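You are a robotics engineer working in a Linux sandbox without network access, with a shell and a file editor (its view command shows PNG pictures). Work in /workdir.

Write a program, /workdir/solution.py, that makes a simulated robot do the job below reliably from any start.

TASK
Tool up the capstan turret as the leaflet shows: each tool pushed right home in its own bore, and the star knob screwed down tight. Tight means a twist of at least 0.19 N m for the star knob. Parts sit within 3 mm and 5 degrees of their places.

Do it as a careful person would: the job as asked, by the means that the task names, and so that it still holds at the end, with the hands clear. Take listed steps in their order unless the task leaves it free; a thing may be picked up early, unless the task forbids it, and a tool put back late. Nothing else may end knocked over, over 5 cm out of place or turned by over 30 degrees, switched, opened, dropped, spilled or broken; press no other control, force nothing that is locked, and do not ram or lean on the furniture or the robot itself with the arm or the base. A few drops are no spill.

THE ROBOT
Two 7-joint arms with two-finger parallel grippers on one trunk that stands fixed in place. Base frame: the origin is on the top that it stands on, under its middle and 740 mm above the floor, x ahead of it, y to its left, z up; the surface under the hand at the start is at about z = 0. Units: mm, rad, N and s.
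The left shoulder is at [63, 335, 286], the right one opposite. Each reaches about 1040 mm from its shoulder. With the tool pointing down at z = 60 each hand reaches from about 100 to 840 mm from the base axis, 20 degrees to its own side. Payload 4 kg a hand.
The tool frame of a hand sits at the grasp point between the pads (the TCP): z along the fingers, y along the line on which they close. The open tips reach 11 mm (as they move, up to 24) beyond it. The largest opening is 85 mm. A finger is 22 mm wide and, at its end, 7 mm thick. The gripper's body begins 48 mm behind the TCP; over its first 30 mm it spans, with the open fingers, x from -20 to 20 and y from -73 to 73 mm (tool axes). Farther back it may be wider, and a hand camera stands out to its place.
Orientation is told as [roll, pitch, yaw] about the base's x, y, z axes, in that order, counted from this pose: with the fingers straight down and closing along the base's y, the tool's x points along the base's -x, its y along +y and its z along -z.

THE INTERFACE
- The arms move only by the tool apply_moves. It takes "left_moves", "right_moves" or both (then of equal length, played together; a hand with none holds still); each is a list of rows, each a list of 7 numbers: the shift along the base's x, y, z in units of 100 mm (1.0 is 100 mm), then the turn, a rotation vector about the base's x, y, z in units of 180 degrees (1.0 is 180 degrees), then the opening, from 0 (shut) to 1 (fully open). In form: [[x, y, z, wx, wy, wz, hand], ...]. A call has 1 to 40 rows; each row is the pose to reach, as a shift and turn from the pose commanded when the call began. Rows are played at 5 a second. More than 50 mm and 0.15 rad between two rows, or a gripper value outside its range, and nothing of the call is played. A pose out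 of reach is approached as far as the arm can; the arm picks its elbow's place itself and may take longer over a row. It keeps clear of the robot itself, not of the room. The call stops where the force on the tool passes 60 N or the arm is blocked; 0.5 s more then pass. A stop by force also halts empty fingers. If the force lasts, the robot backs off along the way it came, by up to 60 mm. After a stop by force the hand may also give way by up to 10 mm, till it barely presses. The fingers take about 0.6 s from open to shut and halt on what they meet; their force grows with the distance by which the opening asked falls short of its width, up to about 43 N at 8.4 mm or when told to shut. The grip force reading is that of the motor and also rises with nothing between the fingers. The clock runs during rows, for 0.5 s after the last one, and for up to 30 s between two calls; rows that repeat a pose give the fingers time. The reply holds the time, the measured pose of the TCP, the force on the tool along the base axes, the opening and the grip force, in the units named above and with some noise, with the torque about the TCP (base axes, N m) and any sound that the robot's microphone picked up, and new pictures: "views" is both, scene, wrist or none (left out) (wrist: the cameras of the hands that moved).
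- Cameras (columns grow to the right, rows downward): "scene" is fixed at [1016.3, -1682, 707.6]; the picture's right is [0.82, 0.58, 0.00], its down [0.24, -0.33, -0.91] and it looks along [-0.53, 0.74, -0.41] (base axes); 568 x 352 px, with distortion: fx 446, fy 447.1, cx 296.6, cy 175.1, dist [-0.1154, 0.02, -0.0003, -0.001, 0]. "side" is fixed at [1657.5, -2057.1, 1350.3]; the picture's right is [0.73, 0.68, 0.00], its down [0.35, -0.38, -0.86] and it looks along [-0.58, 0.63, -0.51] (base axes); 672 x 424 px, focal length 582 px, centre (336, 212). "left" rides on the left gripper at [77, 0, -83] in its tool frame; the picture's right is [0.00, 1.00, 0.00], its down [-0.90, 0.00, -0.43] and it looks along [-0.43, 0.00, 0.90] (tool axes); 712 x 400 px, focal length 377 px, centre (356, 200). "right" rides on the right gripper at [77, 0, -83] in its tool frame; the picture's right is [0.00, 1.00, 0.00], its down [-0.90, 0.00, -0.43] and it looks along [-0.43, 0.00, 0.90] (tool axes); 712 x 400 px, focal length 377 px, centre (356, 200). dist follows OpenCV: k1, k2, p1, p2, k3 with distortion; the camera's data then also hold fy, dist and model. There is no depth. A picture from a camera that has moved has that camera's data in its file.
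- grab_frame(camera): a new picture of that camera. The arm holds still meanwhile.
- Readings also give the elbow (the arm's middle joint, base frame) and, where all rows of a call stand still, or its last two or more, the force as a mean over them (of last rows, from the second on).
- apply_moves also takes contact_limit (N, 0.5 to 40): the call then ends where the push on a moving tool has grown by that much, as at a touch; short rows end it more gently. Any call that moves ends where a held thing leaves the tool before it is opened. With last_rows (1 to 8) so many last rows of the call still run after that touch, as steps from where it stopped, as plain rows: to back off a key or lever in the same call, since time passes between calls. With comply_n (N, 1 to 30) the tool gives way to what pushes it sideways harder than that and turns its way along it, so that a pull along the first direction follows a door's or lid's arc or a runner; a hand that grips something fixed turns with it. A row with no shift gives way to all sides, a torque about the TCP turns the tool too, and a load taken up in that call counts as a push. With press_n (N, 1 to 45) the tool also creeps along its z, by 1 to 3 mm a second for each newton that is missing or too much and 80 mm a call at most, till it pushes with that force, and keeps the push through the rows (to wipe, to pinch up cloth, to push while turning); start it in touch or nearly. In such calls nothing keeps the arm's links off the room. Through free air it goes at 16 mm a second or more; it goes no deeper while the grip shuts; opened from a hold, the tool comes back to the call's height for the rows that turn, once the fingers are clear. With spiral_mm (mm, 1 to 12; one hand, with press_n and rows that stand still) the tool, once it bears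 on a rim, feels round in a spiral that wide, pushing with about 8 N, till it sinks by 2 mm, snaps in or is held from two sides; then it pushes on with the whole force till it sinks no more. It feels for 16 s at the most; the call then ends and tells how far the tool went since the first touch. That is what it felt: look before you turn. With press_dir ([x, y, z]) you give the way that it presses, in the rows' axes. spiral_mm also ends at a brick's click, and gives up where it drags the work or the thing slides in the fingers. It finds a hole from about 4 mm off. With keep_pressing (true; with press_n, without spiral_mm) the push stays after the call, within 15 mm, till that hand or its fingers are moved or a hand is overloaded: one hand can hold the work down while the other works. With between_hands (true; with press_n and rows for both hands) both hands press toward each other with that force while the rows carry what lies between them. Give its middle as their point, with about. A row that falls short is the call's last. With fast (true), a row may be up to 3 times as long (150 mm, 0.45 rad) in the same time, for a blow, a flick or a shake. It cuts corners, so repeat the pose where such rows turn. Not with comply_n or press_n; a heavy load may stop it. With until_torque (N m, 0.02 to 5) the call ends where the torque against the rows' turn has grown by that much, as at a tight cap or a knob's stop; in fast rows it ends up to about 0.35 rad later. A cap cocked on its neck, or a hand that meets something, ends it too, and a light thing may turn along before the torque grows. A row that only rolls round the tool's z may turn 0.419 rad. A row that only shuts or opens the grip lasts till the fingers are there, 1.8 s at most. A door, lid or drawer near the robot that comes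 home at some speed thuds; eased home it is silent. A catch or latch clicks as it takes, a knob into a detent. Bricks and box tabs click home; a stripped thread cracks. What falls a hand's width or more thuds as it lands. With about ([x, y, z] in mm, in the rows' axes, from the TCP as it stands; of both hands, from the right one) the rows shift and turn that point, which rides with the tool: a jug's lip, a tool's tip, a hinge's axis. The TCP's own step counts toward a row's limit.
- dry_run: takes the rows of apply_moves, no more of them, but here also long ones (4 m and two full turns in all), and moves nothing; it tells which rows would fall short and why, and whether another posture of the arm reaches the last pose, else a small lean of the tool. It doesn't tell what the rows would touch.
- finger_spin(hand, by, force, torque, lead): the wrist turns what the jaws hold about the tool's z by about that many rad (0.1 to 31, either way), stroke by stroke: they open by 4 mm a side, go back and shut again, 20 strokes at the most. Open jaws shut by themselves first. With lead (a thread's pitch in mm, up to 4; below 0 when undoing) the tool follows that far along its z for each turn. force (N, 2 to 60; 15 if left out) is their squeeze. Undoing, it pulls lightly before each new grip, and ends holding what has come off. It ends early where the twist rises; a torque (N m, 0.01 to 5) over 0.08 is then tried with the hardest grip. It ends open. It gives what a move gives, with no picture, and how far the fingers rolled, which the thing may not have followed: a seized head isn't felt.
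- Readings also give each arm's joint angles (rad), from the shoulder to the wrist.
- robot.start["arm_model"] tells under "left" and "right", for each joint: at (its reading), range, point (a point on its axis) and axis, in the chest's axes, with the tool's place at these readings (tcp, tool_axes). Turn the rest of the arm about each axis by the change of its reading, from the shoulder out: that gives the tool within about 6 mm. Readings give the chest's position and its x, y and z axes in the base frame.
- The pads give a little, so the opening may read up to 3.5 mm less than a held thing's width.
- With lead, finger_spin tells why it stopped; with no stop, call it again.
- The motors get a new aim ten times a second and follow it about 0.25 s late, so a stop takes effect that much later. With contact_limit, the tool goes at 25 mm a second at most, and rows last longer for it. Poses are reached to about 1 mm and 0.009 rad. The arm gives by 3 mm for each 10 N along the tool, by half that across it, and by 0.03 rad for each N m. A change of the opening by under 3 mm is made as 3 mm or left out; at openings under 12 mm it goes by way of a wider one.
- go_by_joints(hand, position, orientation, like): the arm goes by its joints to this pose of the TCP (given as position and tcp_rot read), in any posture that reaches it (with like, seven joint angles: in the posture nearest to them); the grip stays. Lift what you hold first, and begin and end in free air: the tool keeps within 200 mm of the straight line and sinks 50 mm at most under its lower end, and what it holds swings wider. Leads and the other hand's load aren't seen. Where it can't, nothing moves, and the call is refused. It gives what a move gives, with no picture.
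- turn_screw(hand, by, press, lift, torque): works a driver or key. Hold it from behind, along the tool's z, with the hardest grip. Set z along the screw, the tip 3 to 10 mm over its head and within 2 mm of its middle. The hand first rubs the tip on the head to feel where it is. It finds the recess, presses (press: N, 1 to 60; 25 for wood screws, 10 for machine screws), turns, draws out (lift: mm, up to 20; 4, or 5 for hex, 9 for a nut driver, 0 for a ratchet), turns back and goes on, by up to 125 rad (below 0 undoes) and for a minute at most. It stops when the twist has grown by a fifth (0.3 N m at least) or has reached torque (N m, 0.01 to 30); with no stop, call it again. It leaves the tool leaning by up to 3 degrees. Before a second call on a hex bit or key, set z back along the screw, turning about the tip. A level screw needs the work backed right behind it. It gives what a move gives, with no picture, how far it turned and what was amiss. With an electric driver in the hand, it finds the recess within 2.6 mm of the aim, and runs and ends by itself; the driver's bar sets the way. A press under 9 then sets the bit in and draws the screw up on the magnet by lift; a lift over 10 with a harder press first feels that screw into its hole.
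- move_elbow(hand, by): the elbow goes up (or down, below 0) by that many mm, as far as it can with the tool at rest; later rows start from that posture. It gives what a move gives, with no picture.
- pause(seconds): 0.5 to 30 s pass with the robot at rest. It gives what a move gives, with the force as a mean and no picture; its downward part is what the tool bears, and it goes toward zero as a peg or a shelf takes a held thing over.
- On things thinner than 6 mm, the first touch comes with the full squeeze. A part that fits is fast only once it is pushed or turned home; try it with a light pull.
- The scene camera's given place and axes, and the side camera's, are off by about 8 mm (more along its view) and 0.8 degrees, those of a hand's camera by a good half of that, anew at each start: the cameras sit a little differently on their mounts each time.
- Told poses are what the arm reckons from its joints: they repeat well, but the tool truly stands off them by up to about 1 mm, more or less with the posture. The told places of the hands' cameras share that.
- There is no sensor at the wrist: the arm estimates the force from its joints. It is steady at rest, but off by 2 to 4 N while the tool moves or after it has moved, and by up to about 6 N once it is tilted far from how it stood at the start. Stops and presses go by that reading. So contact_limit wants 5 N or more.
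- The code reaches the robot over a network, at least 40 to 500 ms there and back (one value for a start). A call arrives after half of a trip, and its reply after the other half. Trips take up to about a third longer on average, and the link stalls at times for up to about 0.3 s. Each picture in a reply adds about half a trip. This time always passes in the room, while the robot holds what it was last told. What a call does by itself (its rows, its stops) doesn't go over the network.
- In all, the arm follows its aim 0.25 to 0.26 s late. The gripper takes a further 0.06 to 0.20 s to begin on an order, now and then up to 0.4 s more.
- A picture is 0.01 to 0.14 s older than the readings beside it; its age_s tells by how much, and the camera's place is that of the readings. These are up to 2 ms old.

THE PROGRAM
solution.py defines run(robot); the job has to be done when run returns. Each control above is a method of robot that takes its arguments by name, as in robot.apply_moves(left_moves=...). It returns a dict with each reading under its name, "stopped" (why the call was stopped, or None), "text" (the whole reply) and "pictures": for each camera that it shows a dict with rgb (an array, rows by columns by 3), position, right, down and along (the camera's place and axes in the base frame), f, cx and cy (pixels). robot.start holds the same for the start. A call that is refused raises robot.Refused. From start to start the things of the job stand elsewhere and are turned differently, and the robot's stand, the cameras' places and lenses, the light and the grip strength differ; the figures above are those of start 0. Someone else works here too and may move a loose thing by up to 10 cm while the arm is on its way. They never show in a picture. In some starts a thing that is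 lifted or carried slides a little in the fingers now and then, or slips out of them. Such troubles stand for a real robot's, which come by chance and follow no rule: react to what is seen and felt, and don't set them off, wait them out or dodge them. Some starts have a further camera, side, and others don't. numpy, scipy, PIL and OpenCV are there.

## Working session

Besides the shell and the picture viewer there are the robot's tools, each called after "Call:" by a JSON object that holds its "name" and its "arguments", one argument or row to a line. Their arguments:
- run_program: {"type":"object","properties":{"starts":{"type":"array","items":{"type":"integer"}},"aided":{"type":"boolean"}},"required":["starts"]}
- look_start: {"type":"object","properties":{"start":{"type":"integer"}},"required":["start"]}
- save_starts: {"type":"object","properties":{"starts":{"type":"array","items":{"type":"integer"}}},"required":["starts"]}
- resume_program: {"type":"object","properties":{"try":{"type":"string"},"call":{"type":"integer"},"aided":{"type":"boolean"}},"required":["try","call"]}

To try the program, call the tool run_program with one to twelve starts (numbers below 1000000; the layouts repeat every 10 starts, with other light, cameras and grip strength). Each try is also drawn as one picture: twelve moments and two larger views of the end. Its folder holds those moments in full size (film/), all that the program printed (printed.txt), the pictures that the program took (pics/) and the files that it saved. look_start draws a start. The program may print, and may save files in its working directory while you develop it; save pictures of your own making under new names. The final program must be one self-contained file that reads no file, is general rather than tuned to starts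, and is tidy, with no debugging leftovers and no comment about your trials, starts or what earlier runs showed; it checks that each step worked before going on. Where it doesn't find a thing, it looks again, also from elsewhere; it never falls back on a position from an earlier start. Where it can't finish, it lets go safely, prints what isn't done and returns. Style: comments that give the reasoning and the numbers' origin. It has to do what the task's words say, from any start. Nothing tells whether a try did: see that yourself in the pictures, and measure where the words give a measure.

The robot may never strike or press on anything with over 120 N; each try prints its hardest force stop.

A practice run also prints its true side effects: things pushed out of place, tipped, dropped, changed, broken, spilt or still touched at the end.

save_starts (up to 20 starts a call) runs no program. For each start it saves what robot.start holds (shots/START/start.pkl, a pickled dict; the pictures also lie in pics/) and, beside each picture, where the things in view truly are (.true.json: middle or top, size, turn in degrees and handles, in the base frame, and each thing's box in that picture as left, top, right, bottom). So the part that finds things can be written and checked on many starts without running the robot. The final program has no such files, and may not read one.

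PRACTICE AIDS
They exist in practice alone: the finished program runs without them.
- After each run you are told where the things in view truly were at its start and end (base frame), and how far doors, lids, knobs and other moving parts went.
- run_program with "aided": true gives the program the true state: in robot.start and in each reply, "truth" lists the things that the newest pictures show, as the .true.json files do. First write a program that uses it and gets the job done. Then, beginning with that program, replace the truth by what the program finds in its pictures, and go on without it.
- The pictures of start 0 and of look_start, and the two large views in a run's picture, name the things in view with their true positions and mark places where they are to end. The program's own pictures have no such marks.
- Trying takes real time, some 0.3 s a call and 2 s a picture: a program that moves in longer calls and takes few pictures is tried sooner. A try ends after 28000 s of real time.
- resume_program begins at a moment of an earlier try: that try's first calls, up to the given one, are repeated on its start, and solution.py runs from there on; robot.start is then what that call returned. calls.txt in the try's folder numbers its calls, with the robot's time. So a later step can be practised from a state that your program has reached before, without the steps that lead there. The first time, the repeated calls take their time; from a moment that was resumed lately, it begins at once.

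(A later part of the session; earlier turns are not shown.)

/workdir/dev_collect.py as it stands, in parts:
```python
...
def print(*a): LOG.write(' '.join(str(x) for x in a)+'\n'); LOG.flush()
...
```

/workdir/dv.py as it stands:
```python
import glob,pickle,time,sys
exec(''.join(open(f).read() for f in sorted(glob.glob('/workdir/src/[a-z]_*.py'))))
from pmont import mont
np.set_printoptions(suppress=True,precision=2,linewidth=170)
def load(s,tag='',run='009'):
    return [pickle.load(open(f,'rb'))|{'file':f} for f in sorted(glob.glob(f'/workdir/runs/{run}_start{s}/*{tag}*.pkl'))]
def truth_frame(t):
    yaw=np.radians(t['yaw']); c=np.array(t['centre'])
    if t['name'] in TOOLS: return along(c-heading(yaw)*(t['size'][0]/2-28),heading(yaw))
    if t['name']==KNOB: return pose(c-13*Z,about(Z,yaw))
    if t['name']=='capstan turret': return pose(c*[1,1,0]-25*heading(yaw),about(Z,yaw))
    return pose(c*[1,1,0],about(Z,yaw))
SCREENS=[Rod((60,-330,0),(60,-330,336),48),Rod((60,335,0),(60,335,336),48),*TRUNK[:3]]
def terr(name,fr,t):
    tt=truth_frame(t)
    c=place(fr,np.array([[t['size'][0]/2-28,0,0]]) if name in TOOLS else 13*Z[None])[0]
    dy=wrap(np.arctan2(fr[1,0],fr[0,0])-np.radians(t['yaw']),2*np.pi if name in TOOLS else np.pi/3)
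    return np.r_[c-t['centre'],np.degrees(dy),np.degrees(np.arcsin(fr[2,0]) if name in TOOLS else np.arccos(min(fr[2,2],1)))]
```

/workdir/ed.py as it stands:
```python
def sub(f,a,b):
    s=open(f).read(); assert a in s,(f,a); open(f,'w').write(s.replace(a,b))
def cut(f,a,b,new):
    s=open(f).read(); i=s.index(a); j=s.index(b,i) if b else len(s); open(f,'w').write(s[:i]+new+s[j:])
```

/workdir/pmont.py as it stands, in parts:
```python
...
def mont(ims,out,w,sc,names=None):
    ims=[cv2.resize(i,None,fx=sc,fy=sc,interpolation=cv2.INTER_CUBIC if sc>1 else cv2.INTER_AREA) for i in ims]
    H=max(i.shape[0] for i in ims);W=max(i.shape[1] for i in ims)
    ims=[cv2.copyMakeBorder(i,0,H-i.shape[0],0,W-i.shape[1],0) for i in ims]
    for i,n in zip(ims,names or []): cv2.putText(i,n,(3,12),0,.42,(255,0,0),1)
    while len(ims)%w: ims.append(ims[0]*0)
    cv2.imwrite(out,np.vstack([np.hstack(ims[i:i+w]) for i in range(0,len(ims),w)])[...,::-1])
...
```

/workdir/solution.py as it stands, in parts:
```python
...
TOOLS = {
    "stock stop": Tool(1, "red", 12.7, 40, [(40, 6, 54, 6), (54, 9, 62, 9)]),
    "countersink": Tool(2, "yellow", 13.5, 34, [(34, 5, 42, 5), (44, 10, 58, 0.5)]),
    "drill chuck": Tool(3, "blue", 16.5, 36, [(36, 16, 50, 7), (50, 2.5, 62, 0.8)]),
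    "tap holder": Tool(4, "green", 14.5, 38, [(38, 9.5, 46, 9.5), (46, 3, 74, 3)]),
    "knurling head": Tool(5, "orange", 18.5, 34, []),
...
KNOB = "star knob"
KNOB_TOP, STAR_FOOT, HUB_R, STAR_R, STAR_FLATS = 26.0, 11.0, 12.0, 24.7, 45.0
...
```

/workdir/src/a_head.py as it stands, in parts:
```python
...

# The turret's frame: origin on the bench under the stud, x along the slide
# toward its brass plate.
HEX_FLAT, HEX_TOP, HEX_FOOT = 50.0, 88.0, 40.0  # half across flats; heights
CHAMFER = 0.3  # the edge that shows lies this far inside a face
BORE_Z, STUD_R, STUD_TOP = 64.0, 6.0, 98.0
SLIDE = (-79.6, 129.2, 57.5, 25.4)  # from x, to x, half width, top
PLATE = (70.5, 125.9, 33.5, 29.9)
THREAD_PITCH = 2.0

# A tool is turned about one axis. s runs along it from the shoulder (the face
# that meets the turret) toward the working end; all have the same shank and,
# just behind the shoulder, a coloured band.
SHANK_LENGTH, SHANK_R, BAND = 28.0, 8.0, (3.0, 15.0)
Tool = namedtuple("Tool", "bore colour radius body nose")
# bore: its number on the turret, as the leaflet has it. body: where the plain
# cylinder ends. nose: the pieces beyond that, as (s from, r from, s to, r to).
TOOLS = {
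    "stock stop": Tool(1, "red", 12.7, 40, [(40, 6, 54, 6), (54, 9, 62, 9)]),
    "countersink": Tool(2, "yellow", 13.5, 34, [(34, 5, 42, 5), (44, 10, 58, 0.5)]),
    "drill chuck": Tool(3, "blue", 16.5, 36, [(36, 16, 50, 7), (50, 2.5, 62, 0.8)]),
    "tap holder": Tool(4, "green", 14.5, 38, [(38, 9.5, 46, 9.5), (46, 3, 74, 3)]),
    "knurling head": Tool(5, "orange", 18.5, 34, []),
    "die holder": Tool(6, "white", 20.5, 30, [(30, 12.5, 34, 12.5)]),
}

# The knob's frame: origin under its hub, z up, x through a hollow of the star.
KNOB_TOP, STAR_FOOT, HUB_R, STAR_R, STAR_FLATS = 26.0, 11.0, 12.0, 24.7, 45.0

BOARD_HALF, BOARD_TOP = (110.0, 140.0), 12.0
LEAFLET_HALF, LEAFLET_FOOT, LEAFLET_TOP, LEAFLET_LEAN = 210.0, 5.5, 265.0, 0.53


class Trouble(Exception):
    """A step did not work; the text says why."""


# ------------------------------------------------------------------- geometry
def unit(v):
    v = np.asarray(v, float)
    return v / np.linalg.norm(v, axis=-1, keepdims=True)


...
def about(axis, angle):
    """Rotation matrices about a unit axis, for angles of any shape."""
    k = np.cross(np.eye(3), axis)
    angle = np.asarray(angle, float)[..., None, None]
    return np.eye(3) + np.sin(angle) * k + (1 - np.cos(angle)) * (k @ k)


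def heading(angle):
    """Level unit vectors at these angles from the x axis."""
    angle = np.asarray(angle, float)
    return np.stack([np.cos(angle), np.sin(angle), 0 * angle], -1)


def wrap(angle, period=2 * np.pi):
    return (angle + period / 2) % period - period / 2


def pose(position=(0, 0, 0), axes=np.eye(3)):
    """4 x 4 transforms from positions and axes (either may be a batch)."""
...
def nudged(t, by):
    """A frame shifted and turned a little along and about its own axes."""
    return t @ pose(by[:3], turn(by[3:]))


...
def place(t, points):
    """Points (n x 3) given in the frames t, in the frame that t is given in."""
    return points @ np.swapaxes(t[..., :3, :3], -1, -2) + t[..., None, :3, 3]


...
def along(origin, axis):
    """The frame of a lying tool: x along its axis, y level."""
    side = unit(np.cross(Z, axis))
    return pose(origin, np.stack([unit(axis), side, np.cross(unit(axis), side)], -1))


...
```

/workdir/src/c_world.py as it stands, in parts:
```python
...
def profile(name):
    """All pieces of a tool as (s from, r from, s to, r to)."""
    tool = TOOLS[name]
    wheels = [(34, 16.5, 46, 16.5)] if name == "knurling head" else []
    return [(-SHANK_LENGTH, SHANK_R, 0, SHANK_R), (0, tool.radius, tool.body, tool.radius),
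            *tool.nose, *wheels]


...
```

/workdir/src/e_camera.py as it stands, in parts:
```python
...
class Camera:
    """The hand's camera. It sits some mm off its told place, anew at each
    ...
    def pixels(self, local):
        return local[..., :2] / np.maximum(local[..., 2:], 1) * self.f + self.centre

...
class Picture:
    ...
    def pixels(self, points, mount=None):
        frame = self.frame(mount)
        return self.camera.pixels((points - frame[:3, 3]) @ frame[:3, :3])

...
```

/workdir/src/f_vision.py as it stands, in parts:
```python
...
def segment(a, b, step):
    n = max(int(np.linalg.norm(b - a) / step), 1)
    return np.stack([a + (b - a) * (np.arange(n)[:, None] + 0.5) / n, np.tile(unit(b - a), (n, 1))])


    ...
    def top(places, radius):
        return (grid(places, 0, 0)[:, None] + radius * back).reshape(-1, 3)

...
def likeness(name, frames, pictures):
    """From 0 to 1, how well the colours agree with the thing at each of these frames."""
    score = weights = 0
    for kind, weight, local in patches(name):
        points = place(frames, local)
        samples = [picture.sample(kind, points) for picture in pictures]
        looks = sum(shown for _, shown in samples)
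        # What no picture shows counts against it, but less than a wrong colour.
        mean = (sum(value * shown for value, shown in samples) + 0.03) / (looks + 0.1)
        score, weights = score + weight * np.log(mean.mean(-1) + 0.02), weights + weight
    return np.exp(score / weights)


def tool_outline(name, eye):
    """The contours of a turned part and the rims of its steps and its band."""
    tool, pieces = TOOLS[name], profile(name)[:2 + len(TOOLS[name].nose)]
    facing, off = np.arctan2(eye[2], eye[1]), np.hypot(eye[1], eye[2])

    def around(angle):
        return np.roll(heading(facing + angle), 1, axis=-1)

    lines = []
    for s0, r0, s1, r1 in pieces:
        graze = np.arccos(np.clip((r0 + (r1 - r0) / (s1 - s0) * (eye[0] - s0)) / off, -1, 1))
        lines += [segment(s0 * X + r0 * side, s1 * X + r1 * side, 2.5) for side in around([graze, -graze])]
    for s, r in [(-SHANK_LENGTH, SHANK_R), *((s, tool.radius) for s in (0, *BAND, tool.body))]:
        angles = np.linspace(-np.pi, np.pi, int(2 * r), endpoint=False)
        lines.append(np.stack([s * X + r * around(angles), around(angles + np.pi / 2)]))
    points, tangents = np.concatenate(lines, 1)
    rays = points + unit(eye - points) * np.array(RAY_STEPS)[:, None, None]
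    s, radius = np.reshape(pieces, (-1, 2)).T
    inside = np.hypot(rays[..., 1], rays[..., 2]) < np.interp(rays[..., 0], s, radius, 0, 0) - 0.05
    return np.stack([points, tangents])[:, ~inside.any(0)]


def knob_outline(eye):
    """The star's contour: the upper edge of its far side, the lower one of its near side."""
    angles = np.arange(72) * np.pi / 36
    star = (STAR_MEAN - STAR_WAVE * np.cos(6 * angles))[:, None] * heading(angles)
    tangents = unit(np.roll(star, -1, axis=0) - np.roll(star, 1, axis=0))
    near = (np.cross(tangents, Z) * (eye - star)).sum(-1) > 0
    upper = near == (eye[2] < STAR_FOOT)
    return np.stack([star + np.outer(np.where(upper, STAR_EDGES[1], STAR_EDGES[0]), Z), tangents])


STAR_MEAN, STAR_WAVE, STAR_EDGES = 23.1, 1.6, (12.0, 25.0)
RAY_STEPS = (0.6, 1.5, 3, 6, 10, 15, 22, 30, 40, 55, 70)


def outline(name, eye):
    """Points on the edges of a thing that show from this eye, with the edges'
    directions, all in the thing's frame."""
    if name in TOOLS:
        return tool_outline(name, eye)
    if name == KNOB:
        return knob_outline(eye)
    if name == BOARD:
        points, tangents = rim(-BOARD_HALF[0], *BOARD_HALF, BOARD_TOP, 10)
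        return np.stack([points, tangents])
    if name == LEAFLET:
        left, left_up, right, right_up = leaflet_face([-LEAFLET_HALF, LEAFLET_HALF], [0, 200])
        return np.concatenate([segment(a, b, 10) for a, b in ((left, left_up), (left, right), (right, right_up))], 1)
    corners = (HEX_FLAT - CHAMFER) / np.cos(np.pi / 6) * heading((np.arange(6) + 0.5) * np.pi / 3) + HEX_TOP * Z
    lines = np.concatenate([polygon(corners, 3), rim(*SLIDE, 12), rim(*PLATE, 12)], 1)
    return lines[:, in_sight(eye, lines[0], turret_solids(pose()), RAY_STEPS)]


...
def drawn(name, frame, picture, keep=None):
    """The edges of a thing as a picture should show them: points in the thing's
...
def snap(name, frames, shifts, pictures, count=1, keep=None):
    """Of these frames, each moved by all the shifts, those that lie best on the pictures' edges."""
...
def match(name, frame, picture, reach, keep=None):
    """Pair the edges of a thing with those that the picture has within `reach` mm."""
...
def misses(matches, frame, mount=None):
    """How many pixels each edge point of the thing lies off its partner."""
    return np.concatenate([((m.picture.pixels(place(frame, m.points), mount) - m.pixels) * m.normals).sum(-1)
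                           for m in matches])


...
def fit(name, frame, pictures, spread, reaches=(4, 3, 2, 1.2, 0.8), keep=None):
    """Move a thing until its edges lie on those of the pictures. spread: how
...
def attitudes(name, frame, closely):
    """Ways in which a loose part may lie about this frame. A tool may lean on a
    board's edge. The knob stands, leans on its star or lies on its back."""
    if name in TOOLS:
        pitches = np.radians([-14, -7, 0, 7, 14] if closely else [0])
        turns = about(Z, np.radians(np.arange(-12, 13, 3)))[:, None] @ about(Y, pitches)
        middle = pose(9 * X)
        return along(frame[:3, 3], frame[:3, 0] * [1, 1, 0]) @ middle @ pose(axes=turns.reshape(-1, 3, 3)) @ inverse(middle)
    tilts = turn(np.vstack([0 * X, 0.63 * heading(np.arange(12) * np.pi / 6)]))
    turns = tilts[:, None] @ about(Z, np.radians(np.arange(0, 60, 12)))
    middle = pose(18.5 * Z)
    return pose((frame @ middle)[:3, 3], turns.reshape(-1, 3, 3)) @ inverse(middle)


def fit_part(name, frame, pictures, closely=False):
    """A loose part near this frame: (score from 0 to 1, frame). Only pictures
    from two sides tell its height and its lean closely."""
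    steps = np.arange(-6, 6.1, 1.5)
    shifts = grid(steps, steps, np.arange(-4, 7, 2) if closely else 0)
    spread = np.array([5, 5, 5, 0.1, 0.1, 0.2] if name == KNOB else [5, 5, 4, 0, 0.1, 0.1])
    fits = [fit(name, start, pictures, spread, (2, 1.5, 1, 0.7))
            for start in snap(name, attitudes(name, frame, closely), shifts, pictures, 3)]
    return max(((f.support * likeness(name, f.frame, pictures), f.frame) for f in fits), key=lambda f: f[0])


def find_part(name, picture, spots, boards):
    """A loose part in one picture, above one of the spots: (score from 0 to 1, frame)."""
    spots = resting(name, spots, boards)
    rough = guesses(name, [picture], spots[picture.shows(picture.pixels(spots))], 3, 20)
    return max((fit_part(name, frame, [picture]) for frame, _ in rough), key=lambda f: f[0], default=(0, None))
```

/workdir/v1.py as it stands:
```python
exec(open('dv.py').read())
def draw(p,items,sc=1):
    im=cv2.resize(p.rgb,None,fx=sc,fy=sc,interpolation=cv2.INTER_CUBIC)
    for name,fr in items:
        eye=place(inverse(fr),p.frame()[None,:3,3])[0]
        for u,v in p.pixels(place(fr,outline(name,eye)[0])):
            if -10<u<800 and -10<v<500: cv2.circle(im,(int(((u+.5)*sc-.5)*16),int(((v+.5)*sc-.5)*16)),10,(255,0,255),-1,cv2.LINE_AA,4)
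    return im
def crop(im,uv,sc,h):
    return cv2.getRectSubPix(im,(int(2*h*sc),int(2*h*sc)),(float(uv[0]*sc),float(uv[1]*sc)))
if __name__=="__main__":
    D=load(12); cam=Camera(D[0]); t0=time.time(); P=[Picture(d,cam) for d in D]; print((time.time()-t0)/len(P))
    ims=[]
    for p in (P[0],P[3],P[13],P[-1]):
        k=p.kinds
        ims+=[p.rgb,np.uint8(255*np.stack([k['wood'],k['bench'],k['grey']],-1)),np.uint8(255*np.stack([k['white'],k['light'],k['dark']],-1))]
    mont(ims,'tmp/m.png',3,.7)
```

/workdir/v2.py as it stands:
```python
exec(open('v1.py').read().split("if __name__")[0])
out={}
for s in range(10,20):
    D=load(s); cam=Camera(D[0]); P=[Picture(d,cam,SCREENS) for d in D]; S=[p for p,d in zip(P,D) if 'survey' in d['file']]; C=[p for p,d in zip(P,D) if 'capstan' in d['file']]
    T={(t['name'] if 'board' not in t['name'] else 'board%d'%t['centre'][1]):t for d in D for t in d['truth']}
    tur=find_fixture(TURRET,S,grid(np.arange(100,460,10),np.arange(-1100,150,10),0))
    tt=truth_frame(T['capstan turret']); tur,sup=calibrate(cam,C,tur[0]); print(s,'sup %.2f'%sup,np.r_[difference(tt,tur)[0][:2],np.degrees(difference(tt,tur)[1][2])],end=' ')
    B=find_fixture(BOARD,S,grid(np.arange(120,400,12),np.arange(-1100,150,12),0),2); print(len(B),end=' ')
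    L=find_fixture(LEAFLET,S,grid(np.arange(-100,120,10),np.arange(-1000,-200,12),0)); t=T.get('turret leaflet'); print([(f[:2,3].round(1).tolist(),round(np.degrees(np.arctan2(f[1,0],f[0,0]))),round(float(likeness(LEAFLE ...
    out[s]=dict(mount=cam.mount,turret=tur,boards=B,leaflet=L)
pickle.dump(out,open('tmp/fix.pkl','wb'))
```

```bash
cd /workdir && cat > v6.py <<'E'
exec(open('v1.py').read().split("if __name__")[0])
F=pickle.load(open('tmp/fix.pkl','rb')); rng=np.random.default_rng(0); R={}
only=sys.argv[1:] 
for name in [*TOOLS,KNOB]:
    if only and name.split()[0] not in only: continue
    ims=[];names=[]; E=[]
    for s in range(10,20):
        D=load(s,name.split()[0]); D0=load(s,'00_survey')[0]; cam=Camera(D0); Picture(D0,cam,[]); cam.mount=F[s]['mount']; P=[Picture(d,cam,SCREENS) for d in D]
        t=[t for t in D[-1]['truth'] if t['name']==name][0]; g=nudged(truth_frame(t),rng.normal(size=6)*[2,2,1,0,0,.05])
        t0=time.time(); sc,fr=fit_part(name,g,P,True); dt=time.time()-t0
        e=terr(name,fr,t); h=fr[2,3]-(TOOLS[name].radius if name in TOOLS else 0); E.append('%d: %.2f h%.1f p%.1f%s'%(s,sc,h,e[4],' !%s'%e[:4].round(0) if np.abs(e[:3]).max()>1.5 or abs(e[3])>1.5 else ''))
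        R[name,s]=(fr,sc)
        for p in P: ims.append(crop(draw(p,[(name,fr)],1.5),p.pixels(np.array(t['centre'])),1.5,105 if name in TOOLS else 80)); names.append(str(s))
    print(name,'%.1fs'%dt,' | '.join(E)); mont(ims,'tmp/%s.png'%name.split()[0],5,1,names)
if not only: pickle.dump(R,open('tmp/parts.pkl','wb'))
E
python v6.py
```

```text
stock stop 0.3s 10: 0.62 h1.0 p0.7 | 11: 0.48 h11.4 p-0.0 | 12: 0.62 h7.3 p-8.6 | 13: 0.66 h13.1 p0.9 | 14: 0.66 h0.5 p0.1 | 15: 0.64 h12.4 p0.9 | 16: 0.62 h11.5 p0.5 | 17: 0.64 h12.5 p0.7 | 18: 0.56 h1.0 p0.3 | 19: 0.56 h12.2 p0.5
countersink 0.4s 10: 0.52 h0.6 p0.6 | 11: 0.59 h12.5 p1.4 | 12: 0.65 h0.9 p0.6 | 13: 0.56 h6.6 p-7.5 ![ 0. -0.  2. -0.] | 14: 0.59 h0.7 p0.9 | 15: 0.56 h1.1 p2.1 | 16: 0.63 h13.2 p0.9 | 17: 0.56 h12.4 p1.1 | 18: 0.59 h12.7 p0.3 | 19: 0.60 h0.9 p0.9
drill chuck 0.3s 10: 0.53 h0.7 p0.1 | 11: 0.52 h0.6 p0.8 | 12: 0.51 h12.3 p0.6 | 13: 0.56 h13.3 p0.4 | 14: 0.59 h1.2 p-0.3 | 15: 0.57 h12.7 p0.3 | 16: 0.59 h0.6 p0.3 | 17: 0.56 h0.1 p0.2 | 18: 0.56 h13.4 p0.1 | 19: 0.55 h12.8 p-0.0
tap holder 0.3s 10: 0.61 h13.4 p-0.3 | 11: 0.48 h0.7 p0.6 | 12: 0.52 h12.4 p0.7 | 13: 0.53 h0.9 p-0.2 | 14: 0.53 h0.3 p0.1 | 15: 0.54 h0.4 p-0.3 | 16: 0.52 h13.5 p0.1 | 17: 0.44 h4.4 p-6.8 | 18: 0.50 h12.9 p0.6 | 19: 0.51 h12.5 p-0.4
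knurling head 0.3s 10: 0.49 h2.1 p-0.2 ![-0.  1.  2.  0.] | 11: 0.40 h12.2 p0.1 ![-2.  0. -0. -0.] | 12: 0.39 h13.4 p-1.2 | 13: 0.49 h1.0 p0.2 | 14: 0.53 h1.2 p1.3 | 15: 0.44 h-0.2 p-0.6 | 16: 0.50 h13.2 p0.6 | 17: 0.53 h1.1 p0.6 | 18: 0.39 h2.0 p-2.2 | 19: 0.48 h0.9 p2.1
die holder 0.3s 10: 0.62 h13.4 p1.1 | 11: 0.59 h12.3 p0.5 | 12: 0.58 h1.5 p1.5 | 13: 0.57 h13.3 p0.4 | 14: 0.55 h12.2 p-0.4 | 15: 0.62 h0.8 p1.4 | 16: 0.54 h1.2 p0.4 | 17: 0.60 h0.7 p1.1 | 18: 0.59 h0.9 p0.6 | 19: 0.55 h12.5 p0.3
star knob 0.3s 10: 0.01 h13.4 p35.7 ![-0. -0. -1. -4.] | 11: 0.44 h9.6 p4.0 ![-0. -0. -2. -0.] | 12: 0.35 h0.0 p2.5 ![ 0.  0. -1.  2.] | 13: 0.44 h9.1 p2.7 ![ 0. -0. -3.  1.] | 14: 0.40 h9.2 p5.3 ![ 0.  0. -3.  0.] | 15: 0.45 h9.7 p3.2 ![-0.  1. -2. -0.] | 16: 0.39 h11.5 p3.7 | 17: 0.43 h3.9 p32.7 ![-1.  0. -3. -8.] | 18: 0.49 h-1.3 p5.4 ![ 0.  0. -2.  1.] | 19: 0.45 h4.8 p38.7 ![-1. -0. -3.  9.]
```

View /workdir/tmp/star.png

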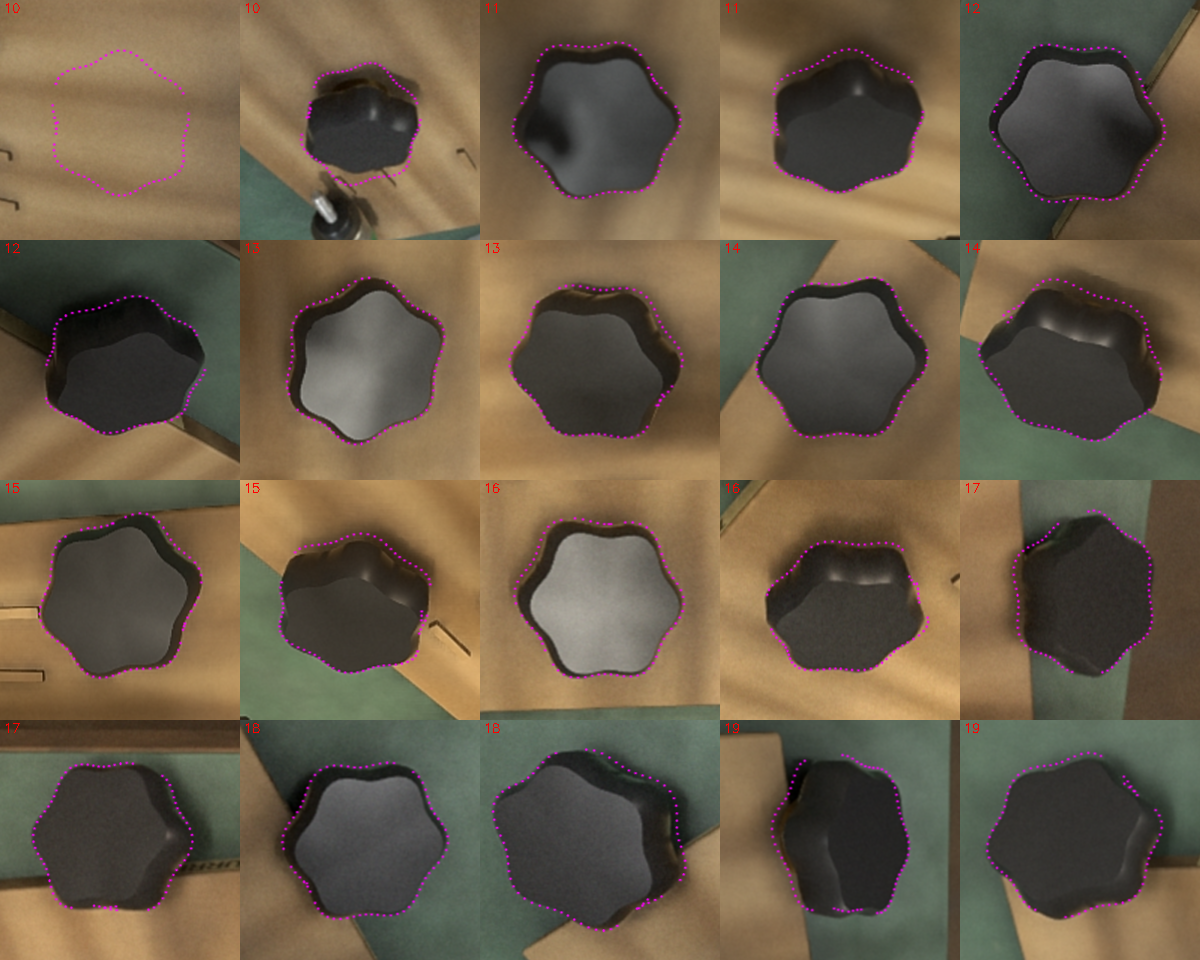

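```bash
cd /workdir && python - <<'E'
from ed import *
cut('src/f_vision.py','def knob_outline','RAY_STEPS =','''def knob_outline(eye):
    """The contour of the star's rounded side, and the rim of its flat top."""
    angles = np.arange(72) * np.pi / 36
    star = (STAR_MEAN - STAR_WAVE * np.cos(6 * angles))[:, None] * heading(angles)
    outward = np.cross(unit(np.roll(star, -1, axis=0) - np.roll(star, 1, axis=0)), Z)
    # In section the side is half an ellipse; the contour is where the line of sight grazes it.
    sight = eye - star - STAR_MIDDLE * Z
    graze = unit(np.column_stack([np.abs(sight[:, 2]), -np.sign(sight[:, 2]) * (sight * outward).sum(1)]) * STAR_SIDE)
    out, up = ((graze - [1, 0]) * STAR_SIDE).T
    rings = [star + out[:, None] * heading(angles) + np.outer(STAR_MIDDLE + up, Z)]
    if eye[2] > KNOB_TOP:
        rings.append((star * STAR_TOP_SHARE + KNOB_TOP * Z)[::2])
    return np.concatenate([[ring, unit(np.roll(ring, -1, axis=0) - np.roll(ring, 1, axis=0))] for ring in rings], 1)


STAR_MEAN, STAR_WAVE, STAR_MIDDLE, STAR_SIDE, STAR_TOP_SHARE = 23.1, 1.6, 19.0, np.array([2.5, 7.5]), 0.9
''')
E
cat > v7.py <<'E'
exec(open('v1.py').read().split("if __name__")[0])
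from scipy.optimize import least_squares
F=pickle.load(open('tmp/fix.pkl','rb')); S=[]
for s in (11,13,14,15,16):
    D=load(s,'star'); D0=load(s,'00_survey')[0]; cam=Camera(D0); Picture(D0,cam,[]); cam.mount=F[s]['mount']; P=[Picture(d,cam,SCREENS) for d in D]
    t=[t for t in D[-1]['truth'] if t['name']==KNOB][0]; fr=truth_frame(t); fr[2,3]=12
    S.append([fit(KNOB,fr,P,[2,2,0,0,0,.1],(2,1)).frame,P])
def setg(g):
    global STAR_MEAN, STAR_WAVE, STAR_MIDDLE, STAR_SIDE, STAR_TOP_SHARE,KNOB_TOP
    STAR_MEAN,STAR_WAVE,STAR_MIDDLE=g[:3]; STAR_SIDE=g[3:5]; STAR_TOP_SHARE=g[5]/23; KNOB_TOP=g[6]
g=np.array([23.1,1.6,19,2.5,7.5,20.7,26.5]); ALL=lambda a,b:np.ones(len(a),bool)
for reach in (2,1.5,1.2,1,.8):
    setg(g); M=[[match(KNOB,fr,p,reach,ALL) for p in P] for fr,P in S]
    def res(x):
        setg(x[:7]); r=[]
        for i,((fr,P),ms) in enumerate(zip(S,M)):
            y=x[7+3*i:10+3*i]; f=nudged(fr,np.r_[y[:2],0,0,0,y[2]/20])
            for m in ms: r.append(misses([m._replace(points=drawn(KNOB,fr,m.picture,ALL)[0])],f)*m.clear)
        return np.concatenate(r)
    o=least_squares(res,np.r_[g,np.zeros(3*len(S))],loss='cauchy',f_scale=.8); g=o.x[:7]; print(g,np.median(np.abs(o.fun)))
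    for i,s in enumerate(S): y=o.x[7+3*i:10+3*i]; s[0]=nudged(s[0],np.r_[y[:2],0,0,0,y[2]/20])
setg(g); mont([crop(draw(p,[(KNOB,fr)],2),p.pixels(fr[:3,3]+18*Z),2,75) for fr,P in S for p in P],'tmp/m.png',5,1)
# tools
R=pickle.load(open('tmp/parts.pkl','rb'))
for name in TOOLS:
    S=[]
    for s in range(10,20):
        fr,sc=R[name,s]
        if abs(fr[2,0])>0.03: continue
        D=load(s,name.split()[0]); D0=load(s,'00_survey')[0]; cam=Camera(D0); Picture(D0,cam,[]); cam.mount=F[s]['mount']; P=[Picture(d,cam,SCREENS) for d in D]
        S.append((fr,[match(name,fr,p,1.2) for p in P]))
    tool=TOOLS[name]; rings=[-28,0,3,15,tool.body]; pcs=profile(name)[:2+len(tool.nose)]
    def warp(P,g):
        Q=P.copy(); rad=unit(P*[0,1,1]+1e-9); ring=np.zeros(len(P),bool)
        for k,s in enumerate(rings): m=np.abs(P[:,0]-s)<1e-6; Q[m,0]+=g[k]*(k!=2); ring|=m
        for k,(s0,r0,s1,r1) in enumerate(pcs): m=(P[:,0]>=s0)&(P[:,0]<=s1); Q[m]+=g[5+k]*rad[m]
        return Q
    n=5+len(pcs)
    def res(x):
        return np.concatenate([misses([m._replace(points=warp(m.points,x[:n]))],nudged(fr,x[n+5*i:n+5*i+5][[0,1,2,0,3,4]]*[1,1,1,0,.03,.03]))*m.clear for i,(fr,ms) in enumerate(S) for m in ms]+[x[:n]*.01])
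    o=least_squares(res,np.zeros(n+5*len(S)),loss='cauchy',f_scale=.6,max_nfev=15)
    fs=[nudged(fr,o.x[n+5*i:n+5*i+5][[0,1,2,0,3,4]]*[1,1,1,0,.03,.03]) for i,(fr,ms) in enumerate(S)]
    h=np.array([f[2,3]-tool.radius for f in fs]); h=h-12*(h>6); p=np.degrees([f[2,0] for f in fs])
    print(name,'rings',o.x[:5],'radii',o.x[5:n],'h %.2f+-%.2f pitch %.2f+-%.2f'%(h.mean(),h.std(),p.mean(),p.std()),'res %.2f -> %.2f'%(np.median(np.abs(res(0*o.x))),np.median(np.abs(o.fun))))
E
python v7.py
```

```text
[23.29  1.7  18.26  4.23  8.4  20.31 26.44] 0.3426245074625204
[23.28  1.7  18.28  3.91  8.19 20.29 26.42] 0.3193756601399926
[23.27  1.7  18.28  3.75  8.1  20.28 26.41] 0.3177405509093215
[23.27  1.7  18.27  3.67  8.06 20.27 26.4 ] 0.3068250096644619
[23.27  1.7  18.27  3.65  8.04 20.26 26.39] 0.2951344426656809
stock stop rings [ 0.74  0.45 -0.    0.4  -0.09] radii [-0.15  0.24 -0.43 -0.14] h 0.39+-0.58 pitch 0.39+-0.25 res 0.44 -> 0.32
countersink rings [ 0.67  0.3  -0.    0.34 -0.1 ] radii [-0.09  0.39 -0.38  0.59] h 0.58+-0.21 pitch 0.33+-0.19 res 0.38 -> 0.26
drill chuck rings [ 0.66  0.23  0.   -0.12 -0.37] radii [-0.06  0.42 -0.34  0.22] h 0.55+-0.32 pitch 0.28+-0.27 res 0.40 -> 0.29
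tap holder rings [ 0.54  0.36  0.    0.01 -0.21] radii [-0.08  0.48 -0.26 -0.08] h 0.67+-0.26 pitch -0.14+-0.22 res 0.40 -> 0.29
knurling head rings [ 0.47  0.52 -0.    0.25 -0.8 ] radii [-0.06  0.3 ] h 0.77+-0.61 pitch -0.16+-0.62 res 0.38 -> 0.31
die holder rings [ 0.76  0.54  0.    0.43 -0.04] radii [-0.18  0.44 -0.65] h 0.65+-0.40 pitch 0.37+-0.25 res 0.51 -> 0.30
```

View /workdir/tmp/m.png

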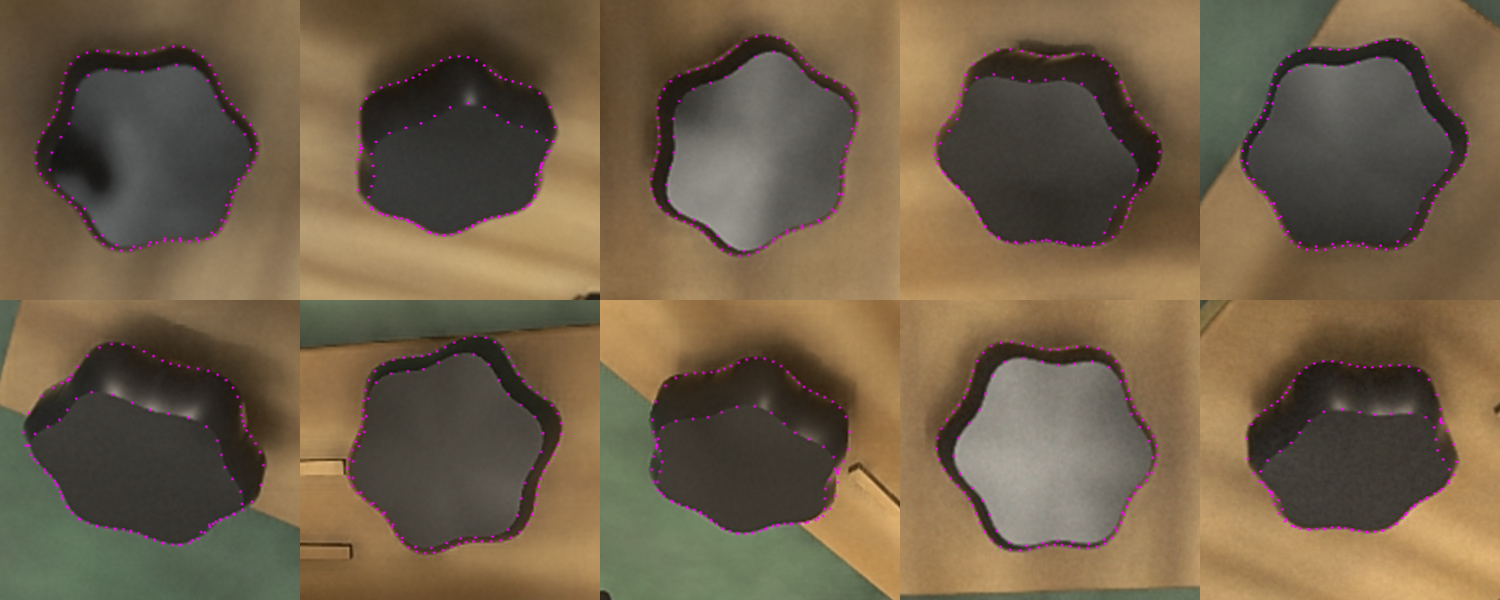

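View /workdir/tmp/knurling.png

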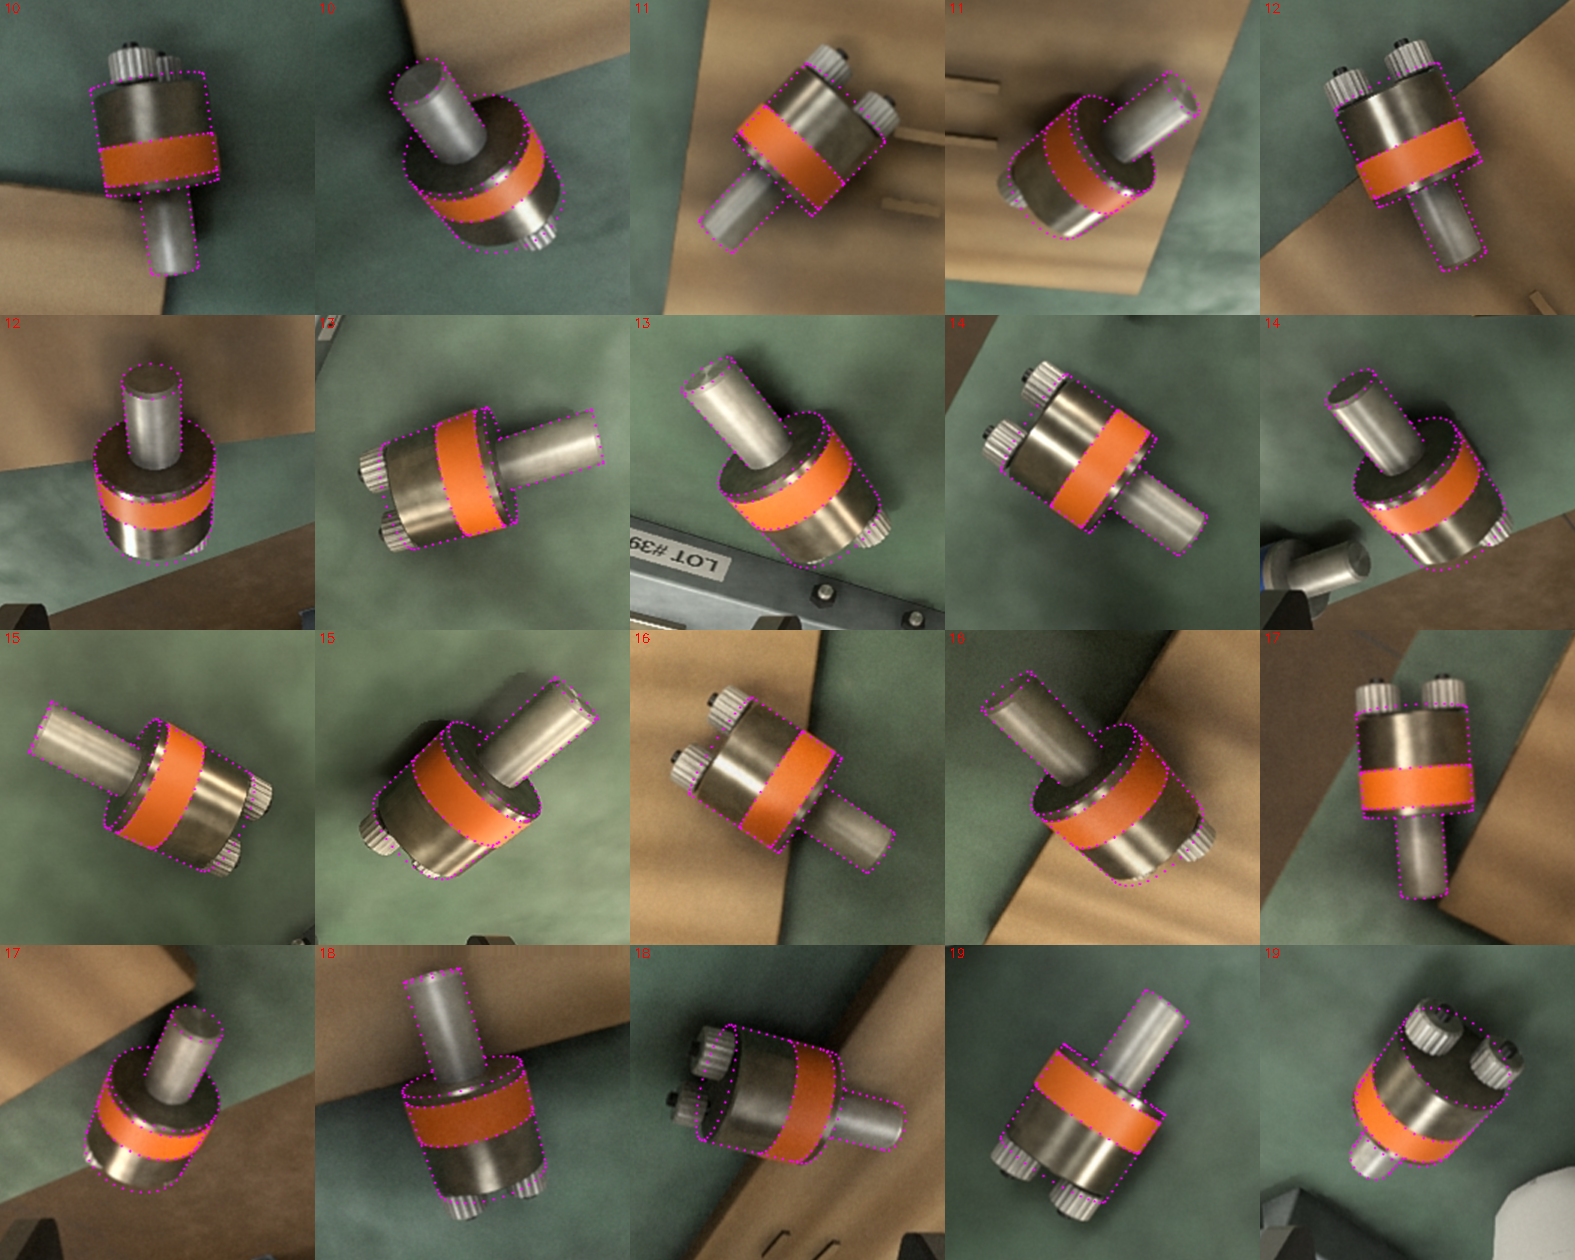

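```bash
cd /workdir && python - <<'E'
from ed import *
cut('src/a_head.py',"# The turret's frame","BOARD_HALF",'''# The turret's frame: origin on the bench under the stud, x along the slide
# toward its brass plate.
HEX_FLAT, HEX_TOP = 50.0, 88.0  # half across the flats, and its height
HEX_EDGE = (49.7, 87.6)  # the same for the chamfered edge that shows in pictures
BORE_Z, STUD_R, STUD_TOP = 64.0, 6.0, 98.0
SLIDE = (-79.6, 129.2, 57.5, 25.0)  # from x, to x, half width, top
PLATE = (70.5, 125.9, 33.5, 29.5)
THREAD_PITCH = 2.0

# A tool is turned about one axis. s runs along it from the shoulder (the face
# that meets the turret) toward the working end; all have the same shank and,
# just behind the shoulder, a coloured band that stands a little proud.
SHANK_LENGTH, SHANK_R, BAND, BAND_PROUD = 28.0, 7.9, (3.0, 15.2), 0.4
Tool = namedtuple("Tool", "bore colour radius body nose")
# bore: its number on the turret, as the leaflet has it. body: where the plain
# cylinder ends. nose: the pieces beyond that, as (s from, r from, s to, r to).
KNURLER = "knurling head"
TOOLS = {
    "stock stop": Tool(1, "red", 12.7, 40, [(40, 5.6, 54, 5.6), (54, 8.9, 62, 8.9)]),
    "countersink": Tool(2, "yellow", 13.5, 34, [(34, 4.7, 42, 4.7), (44, 10.5, 58, 1)]),
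    "drill chuck": Tool(3, "blue", 16.5, 36, [(36, 15.7, 50, 6.7), (50, 2.7, 62, 1)]),
    "tap holder": Tool(4, "green", 14.5, 38, [(38, 9.3, 46, 9.3), (46, 3, 74, 3)]),
    KNURLER: Tool(5, "orange", 18.5, 33.5, []),
    "die holder": Tool(6, "white", 20.5, 30, [(30, 11.9, 34, 11.9)]),
}
# The knurler's two wheels sit at +-y of its frame; the leaflet shows them level.
WHEEL, WHEEL_OFFSET = (35.0, 7.0, 43.5, 7.0), 11.0

# The knob's frame: origin under its hub, z up, x through a hollow of the star.
KNOB_TOP, STAR_FOOT, HUB_R, STAR_FLATS = 26.0, 10.0, 12.0, 45.0
# The star's radius waves six times round. Its side bulges as half an ellipse
# (out, up) about its middle height; its flat top is a little smaller.
STAR_MEAN, STAR_WAVE, STAR_MIDDLE, STAR_SIDE, STAR_TOP_SHARE = 23.3, 1.7, 18.0, (3.7, 8.0), 0.88
STAR_R = STAR_MEAN + STAR_WAVE

''')
sub('src/f_vision.py',"STAR_MEAN, STAR_WAVE, STAR_MIDDLE, STAR_SIDE, STAR_TOP_SHARE = 23.1, 1.6, 19.0, np.array([2.5, 7.5]), 0.9\n","")
sub('src/f_vision.py',"(HEX_FLAT - CHAMFER) / np.cos(np.pi / 6) * heading((np.arange(6) + 0.5) * np.pi / 3) + HEX_TOP * Z","HEX_EDGE[0] / np.cos(np.pi / 6) * heading((np.arange(6) + 0.5) * np.pi / 3) + HEX_EDGE[1] * Z")
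sub('src/c_world.py','wheels = [(34, 16.5, 46, 16.5)] if name == "knurling head" else []','wheels = [(34, 18, 46, 18)] if name == KNURLER else []')
cut('src/f_vision.py','def tool_outline','def knob_outline','''def turned_outline(pieces, rims, eye):
    """The contours of pieces turned about the x axis, and their rims at (s, r)."""
    facing, off = np.arctan2(eye[2], eye[1]), np.hypot(eye[1], eye[2])

    def around(angle):
        return np.roll(heading(facing + angle), 1, axis=-1)

    lines = []
    for s0, r0, s1, r1 in pieces:
        graze = np.arccos(np.clip((r0 + (r1 - r0) / (s1 - s0) * (eye[0] - s0)) / off, -1, 1))
        lines += [segment(s0 * X + r0 * side, s1 * X + r1 * side, 2) for side in around([graze, -graze])]
    for s, r in rims:
        angles = np.linspace(-np.pi, np.pi, int(2 * r), endpoint=False)
        lines.append(np.stack([s * X + r * around(angles), around(angles + np.pi / 2)]))
    return np.concatenate(lines, 1)


def unhidden(lines, pieces, eye):
    """The edge points that these turned pieces don't hide."""
    rays = lines[0] + unit(eye - lines[0]) * np.array(RAY_STEPS)[:, None, None]
    s, radius = np.reshape(pieces, (-1, 2)).T
    inside = np.hypot(rays[..., 1], rays[..., 2]) < np.interp(rays[..., 0], s, radius, 0, 0) - 0.05
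    return lines[:, ~inside.any(0)]


def tool_outline(name, eye):
    """The rims at the shank's end and the shoulder show behind their chamfers."""
    tool, end, shoulder = TOOLS[name], 0.7 - SHANK_LENGTH, 0.5
    r, band = tool.radius, tool.radius + BAND_PROUD
    pieces = [(end, SHANK_R, shoulder, SHANK_R), (shoulder, r, BAND[0], r), (BAND[0], band, BAND[1], band),
              (BAND[1], r, tool.body, r), *tool.nose]
    rims = [(end, SHANK_R), (shoulder, r), (BAND[0], band), (BAND[1], band), (tool.body, r)]
    lines = [turned_outline(pieces, rims, eye)]
    for middle in np.outer([-1, 1], WHEEL_OFFSET * Y) if name == KNURLER else []:
        wheel = unhidden(turned_outline([WHEEL], [WHEEL[:2], WHEEL[2:]], eye - middle), [WHEEL], eye - middle)
        lines.append(wheel + [[middle], [0 * X]])
    return unhidden(np.concatenate(lines, 1), pieces, eye)


''')
sub('src/f_vision.py',"middle = pose(18.5 * Z)","middle = pose(STAR_MIDDLE * Z)")
cut('src/f_vision.py',"    spread = np.array([5, 5, 5, 0.1","def find_part",'''    starts = snap(name, attitudes(name, frame, closely), shifts, pictures, 3)
    if name == KNURLER:
        rolls = pose(axes=about(X, np.radians(np.arange(0, 180, 8))))
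        starts = [snap(name, start @ rolls, np.zeros((1, 3)), pictures)[0] for start in starts]
    spread = [5, 5, 5, 0.1, 0.1, 0.2] if name == KNOB else [5, 5, 4, 0.2 * (name == KNURLER), 0.1, 0.1]
    fits = [fit(name, start, pictures, spread, (2, 1.5, 1, 0.7)) for start in starts]
    return max(((f.support * likeness(name, f.frame, pictures), f.frame) for f in fits), key=lambda f: f[0])


''')
sub('src/f_vision.py',"        points = place(frames, local)\n","        points = place(frames, local)\n")
sub('src/f_vision.py','''    score = weights = 0
''','''    if name in TOOLS:  # its colours are the same however it has rolled
        frames = along(frames[..., :3, 3], frames[..., :3, 0])
    score = weights = 0
''')
sub('v6.py',"p%.1f%s'%(s,sc,h,e[4],","p%.1f%s%s'%(s,sc,h,e[4],' r%.0f'%np.degrees(wrap(np.arctan2(fr[2,1],fr[2,2]),np.pi)) if name==KNURLER else '',")
E
python v2.py >/dev/null; python v6.py
```

```text
stock stop 0.3s 10: 0.66 h0.5 p-0.5 | 11: 0.52 h10.6 p0.4 ![-1. -1. -2.  0.] | 12: 0.65 h6.4 p-9.4 | 13: 0.66 h12.7 p0.3 | 14: 0.69 h0.3 p0.0 | 15: 0.68 h11.8 p0.6 | 16: 0.65 h11.4 p0.1 | 17: 0.69 h12.1 p-0.4 | 18: 0.57 h0.6 p0.1 | 19: 0.61 h11.8 p0.2
countersink 0.3s 10: 0.59 h0.2 p-0.0 | 11: 0.65 h12.3 p0.2 | 12: 0.71 h0.3 p0.1 | 13: 0.64 h5.8 p-8.4 | 14: 0.64 h0.2 p0.4 | 15: 0.60 h0.6 p0.2 | 16: 0.66 h12.6 p0.5 | 17: 0.63 h12.0 p0.1 | 18: 0.66 h12.2 p0.1 | 19: 0.66 h0.5 p0.5
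drill chuck 0.3s 10: 0.53 h0.2 p0.4 | 11: 0.56 h-0.0 p0.4 | 12: 0.54 h11.9 p0.5 | 13: 0.60 h12.9 p0.3 | 14: 0.68 h0.2 p0.5 | 15: 0.61 h12.0 p0.1 | 16: 0.65 h0.1 p0.4 | 17: 0.57 h-0.4 p-0.4 | 18: 0.57 h12.3 p0.2 | 19: 0.60 h12.1 p-0.2
tap holder 0.3s 10: 0.63 h12.6 p-0.4 | 11: 0.49 h0.2 p0.0 | 12: 0.60 h12.0 p0.4 | 13: 0.59 h0.7 p-0.3 | 14: 0.55 h-0.2 p-0.1 | 15: 0.57 h0.1 p-0.4 | 16: 0.52 h12.9 p-0.3 | 17: 0.45 h4.1 p-7.1 | 18: 0.54 h12.2 p-0.7 | 19: 0.57 h12.4 p-0.1
knurling head 0.5s 10: 0.53 h1.5 p-3.1 r68 | 11: 0.47 h11.3 p-0.8 r1 | 12: 0.44 h12.3 p-1.5 r10 | 13: 0.54 h0.4 p-0.7 r-1 | 14: 0.56 h0.4 p-1.3 r0 | 15: 0.50 h-0.6 p-1.2 r-2 | 16: 0.53 h12.6 p-0.1 r-5 | 17: 0.57 h0.4 p-1.2 r-1 | 18: 0.44 h1.6 p-3.4 r0 | 19: 0.53 h0.1 p-0.1 r0
die holder 0.3s 10: 0.67 h12.8 p0.4 | 11: 0.66 h11.9 p-0.2 | 12: 0.63 h0.8 p0.3 | 13: 0.63 h12.5 p-0.2 | 14: 0.60 h11.8 p0.0 | 15: 0.65 h0.0 p-0.2 | 16: 0.59 h0.7 p0.1 | 17: 0.64 h0.1 p0.3 | 18: 0.64 h0.4 p-0.2 | 19: 0.60 h12.3 p0.1
star knob 0.2s 10: 0.01 h12.2 p33.7 ![  1.  -1.  -2. -12.] | 11: 0.64 h12.1 p0.7 | 12: 0.65 h0.9 p4.0 | 13: 0.65 h12.1 p0.6 | 14: 0.67 h11.6 p0.1 | 15: 0.62 h11.7 p0.3 | 16: 0.56 h11.9 p0.4 | 17: 0.60 h5.6 p31.0 ![-0.  0. -1. -7.] | 18: 0.61 h1.3 p3.6 | 19: 0.56 h8.5 p41.9 ![-1. -1.  0. 12.]
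```

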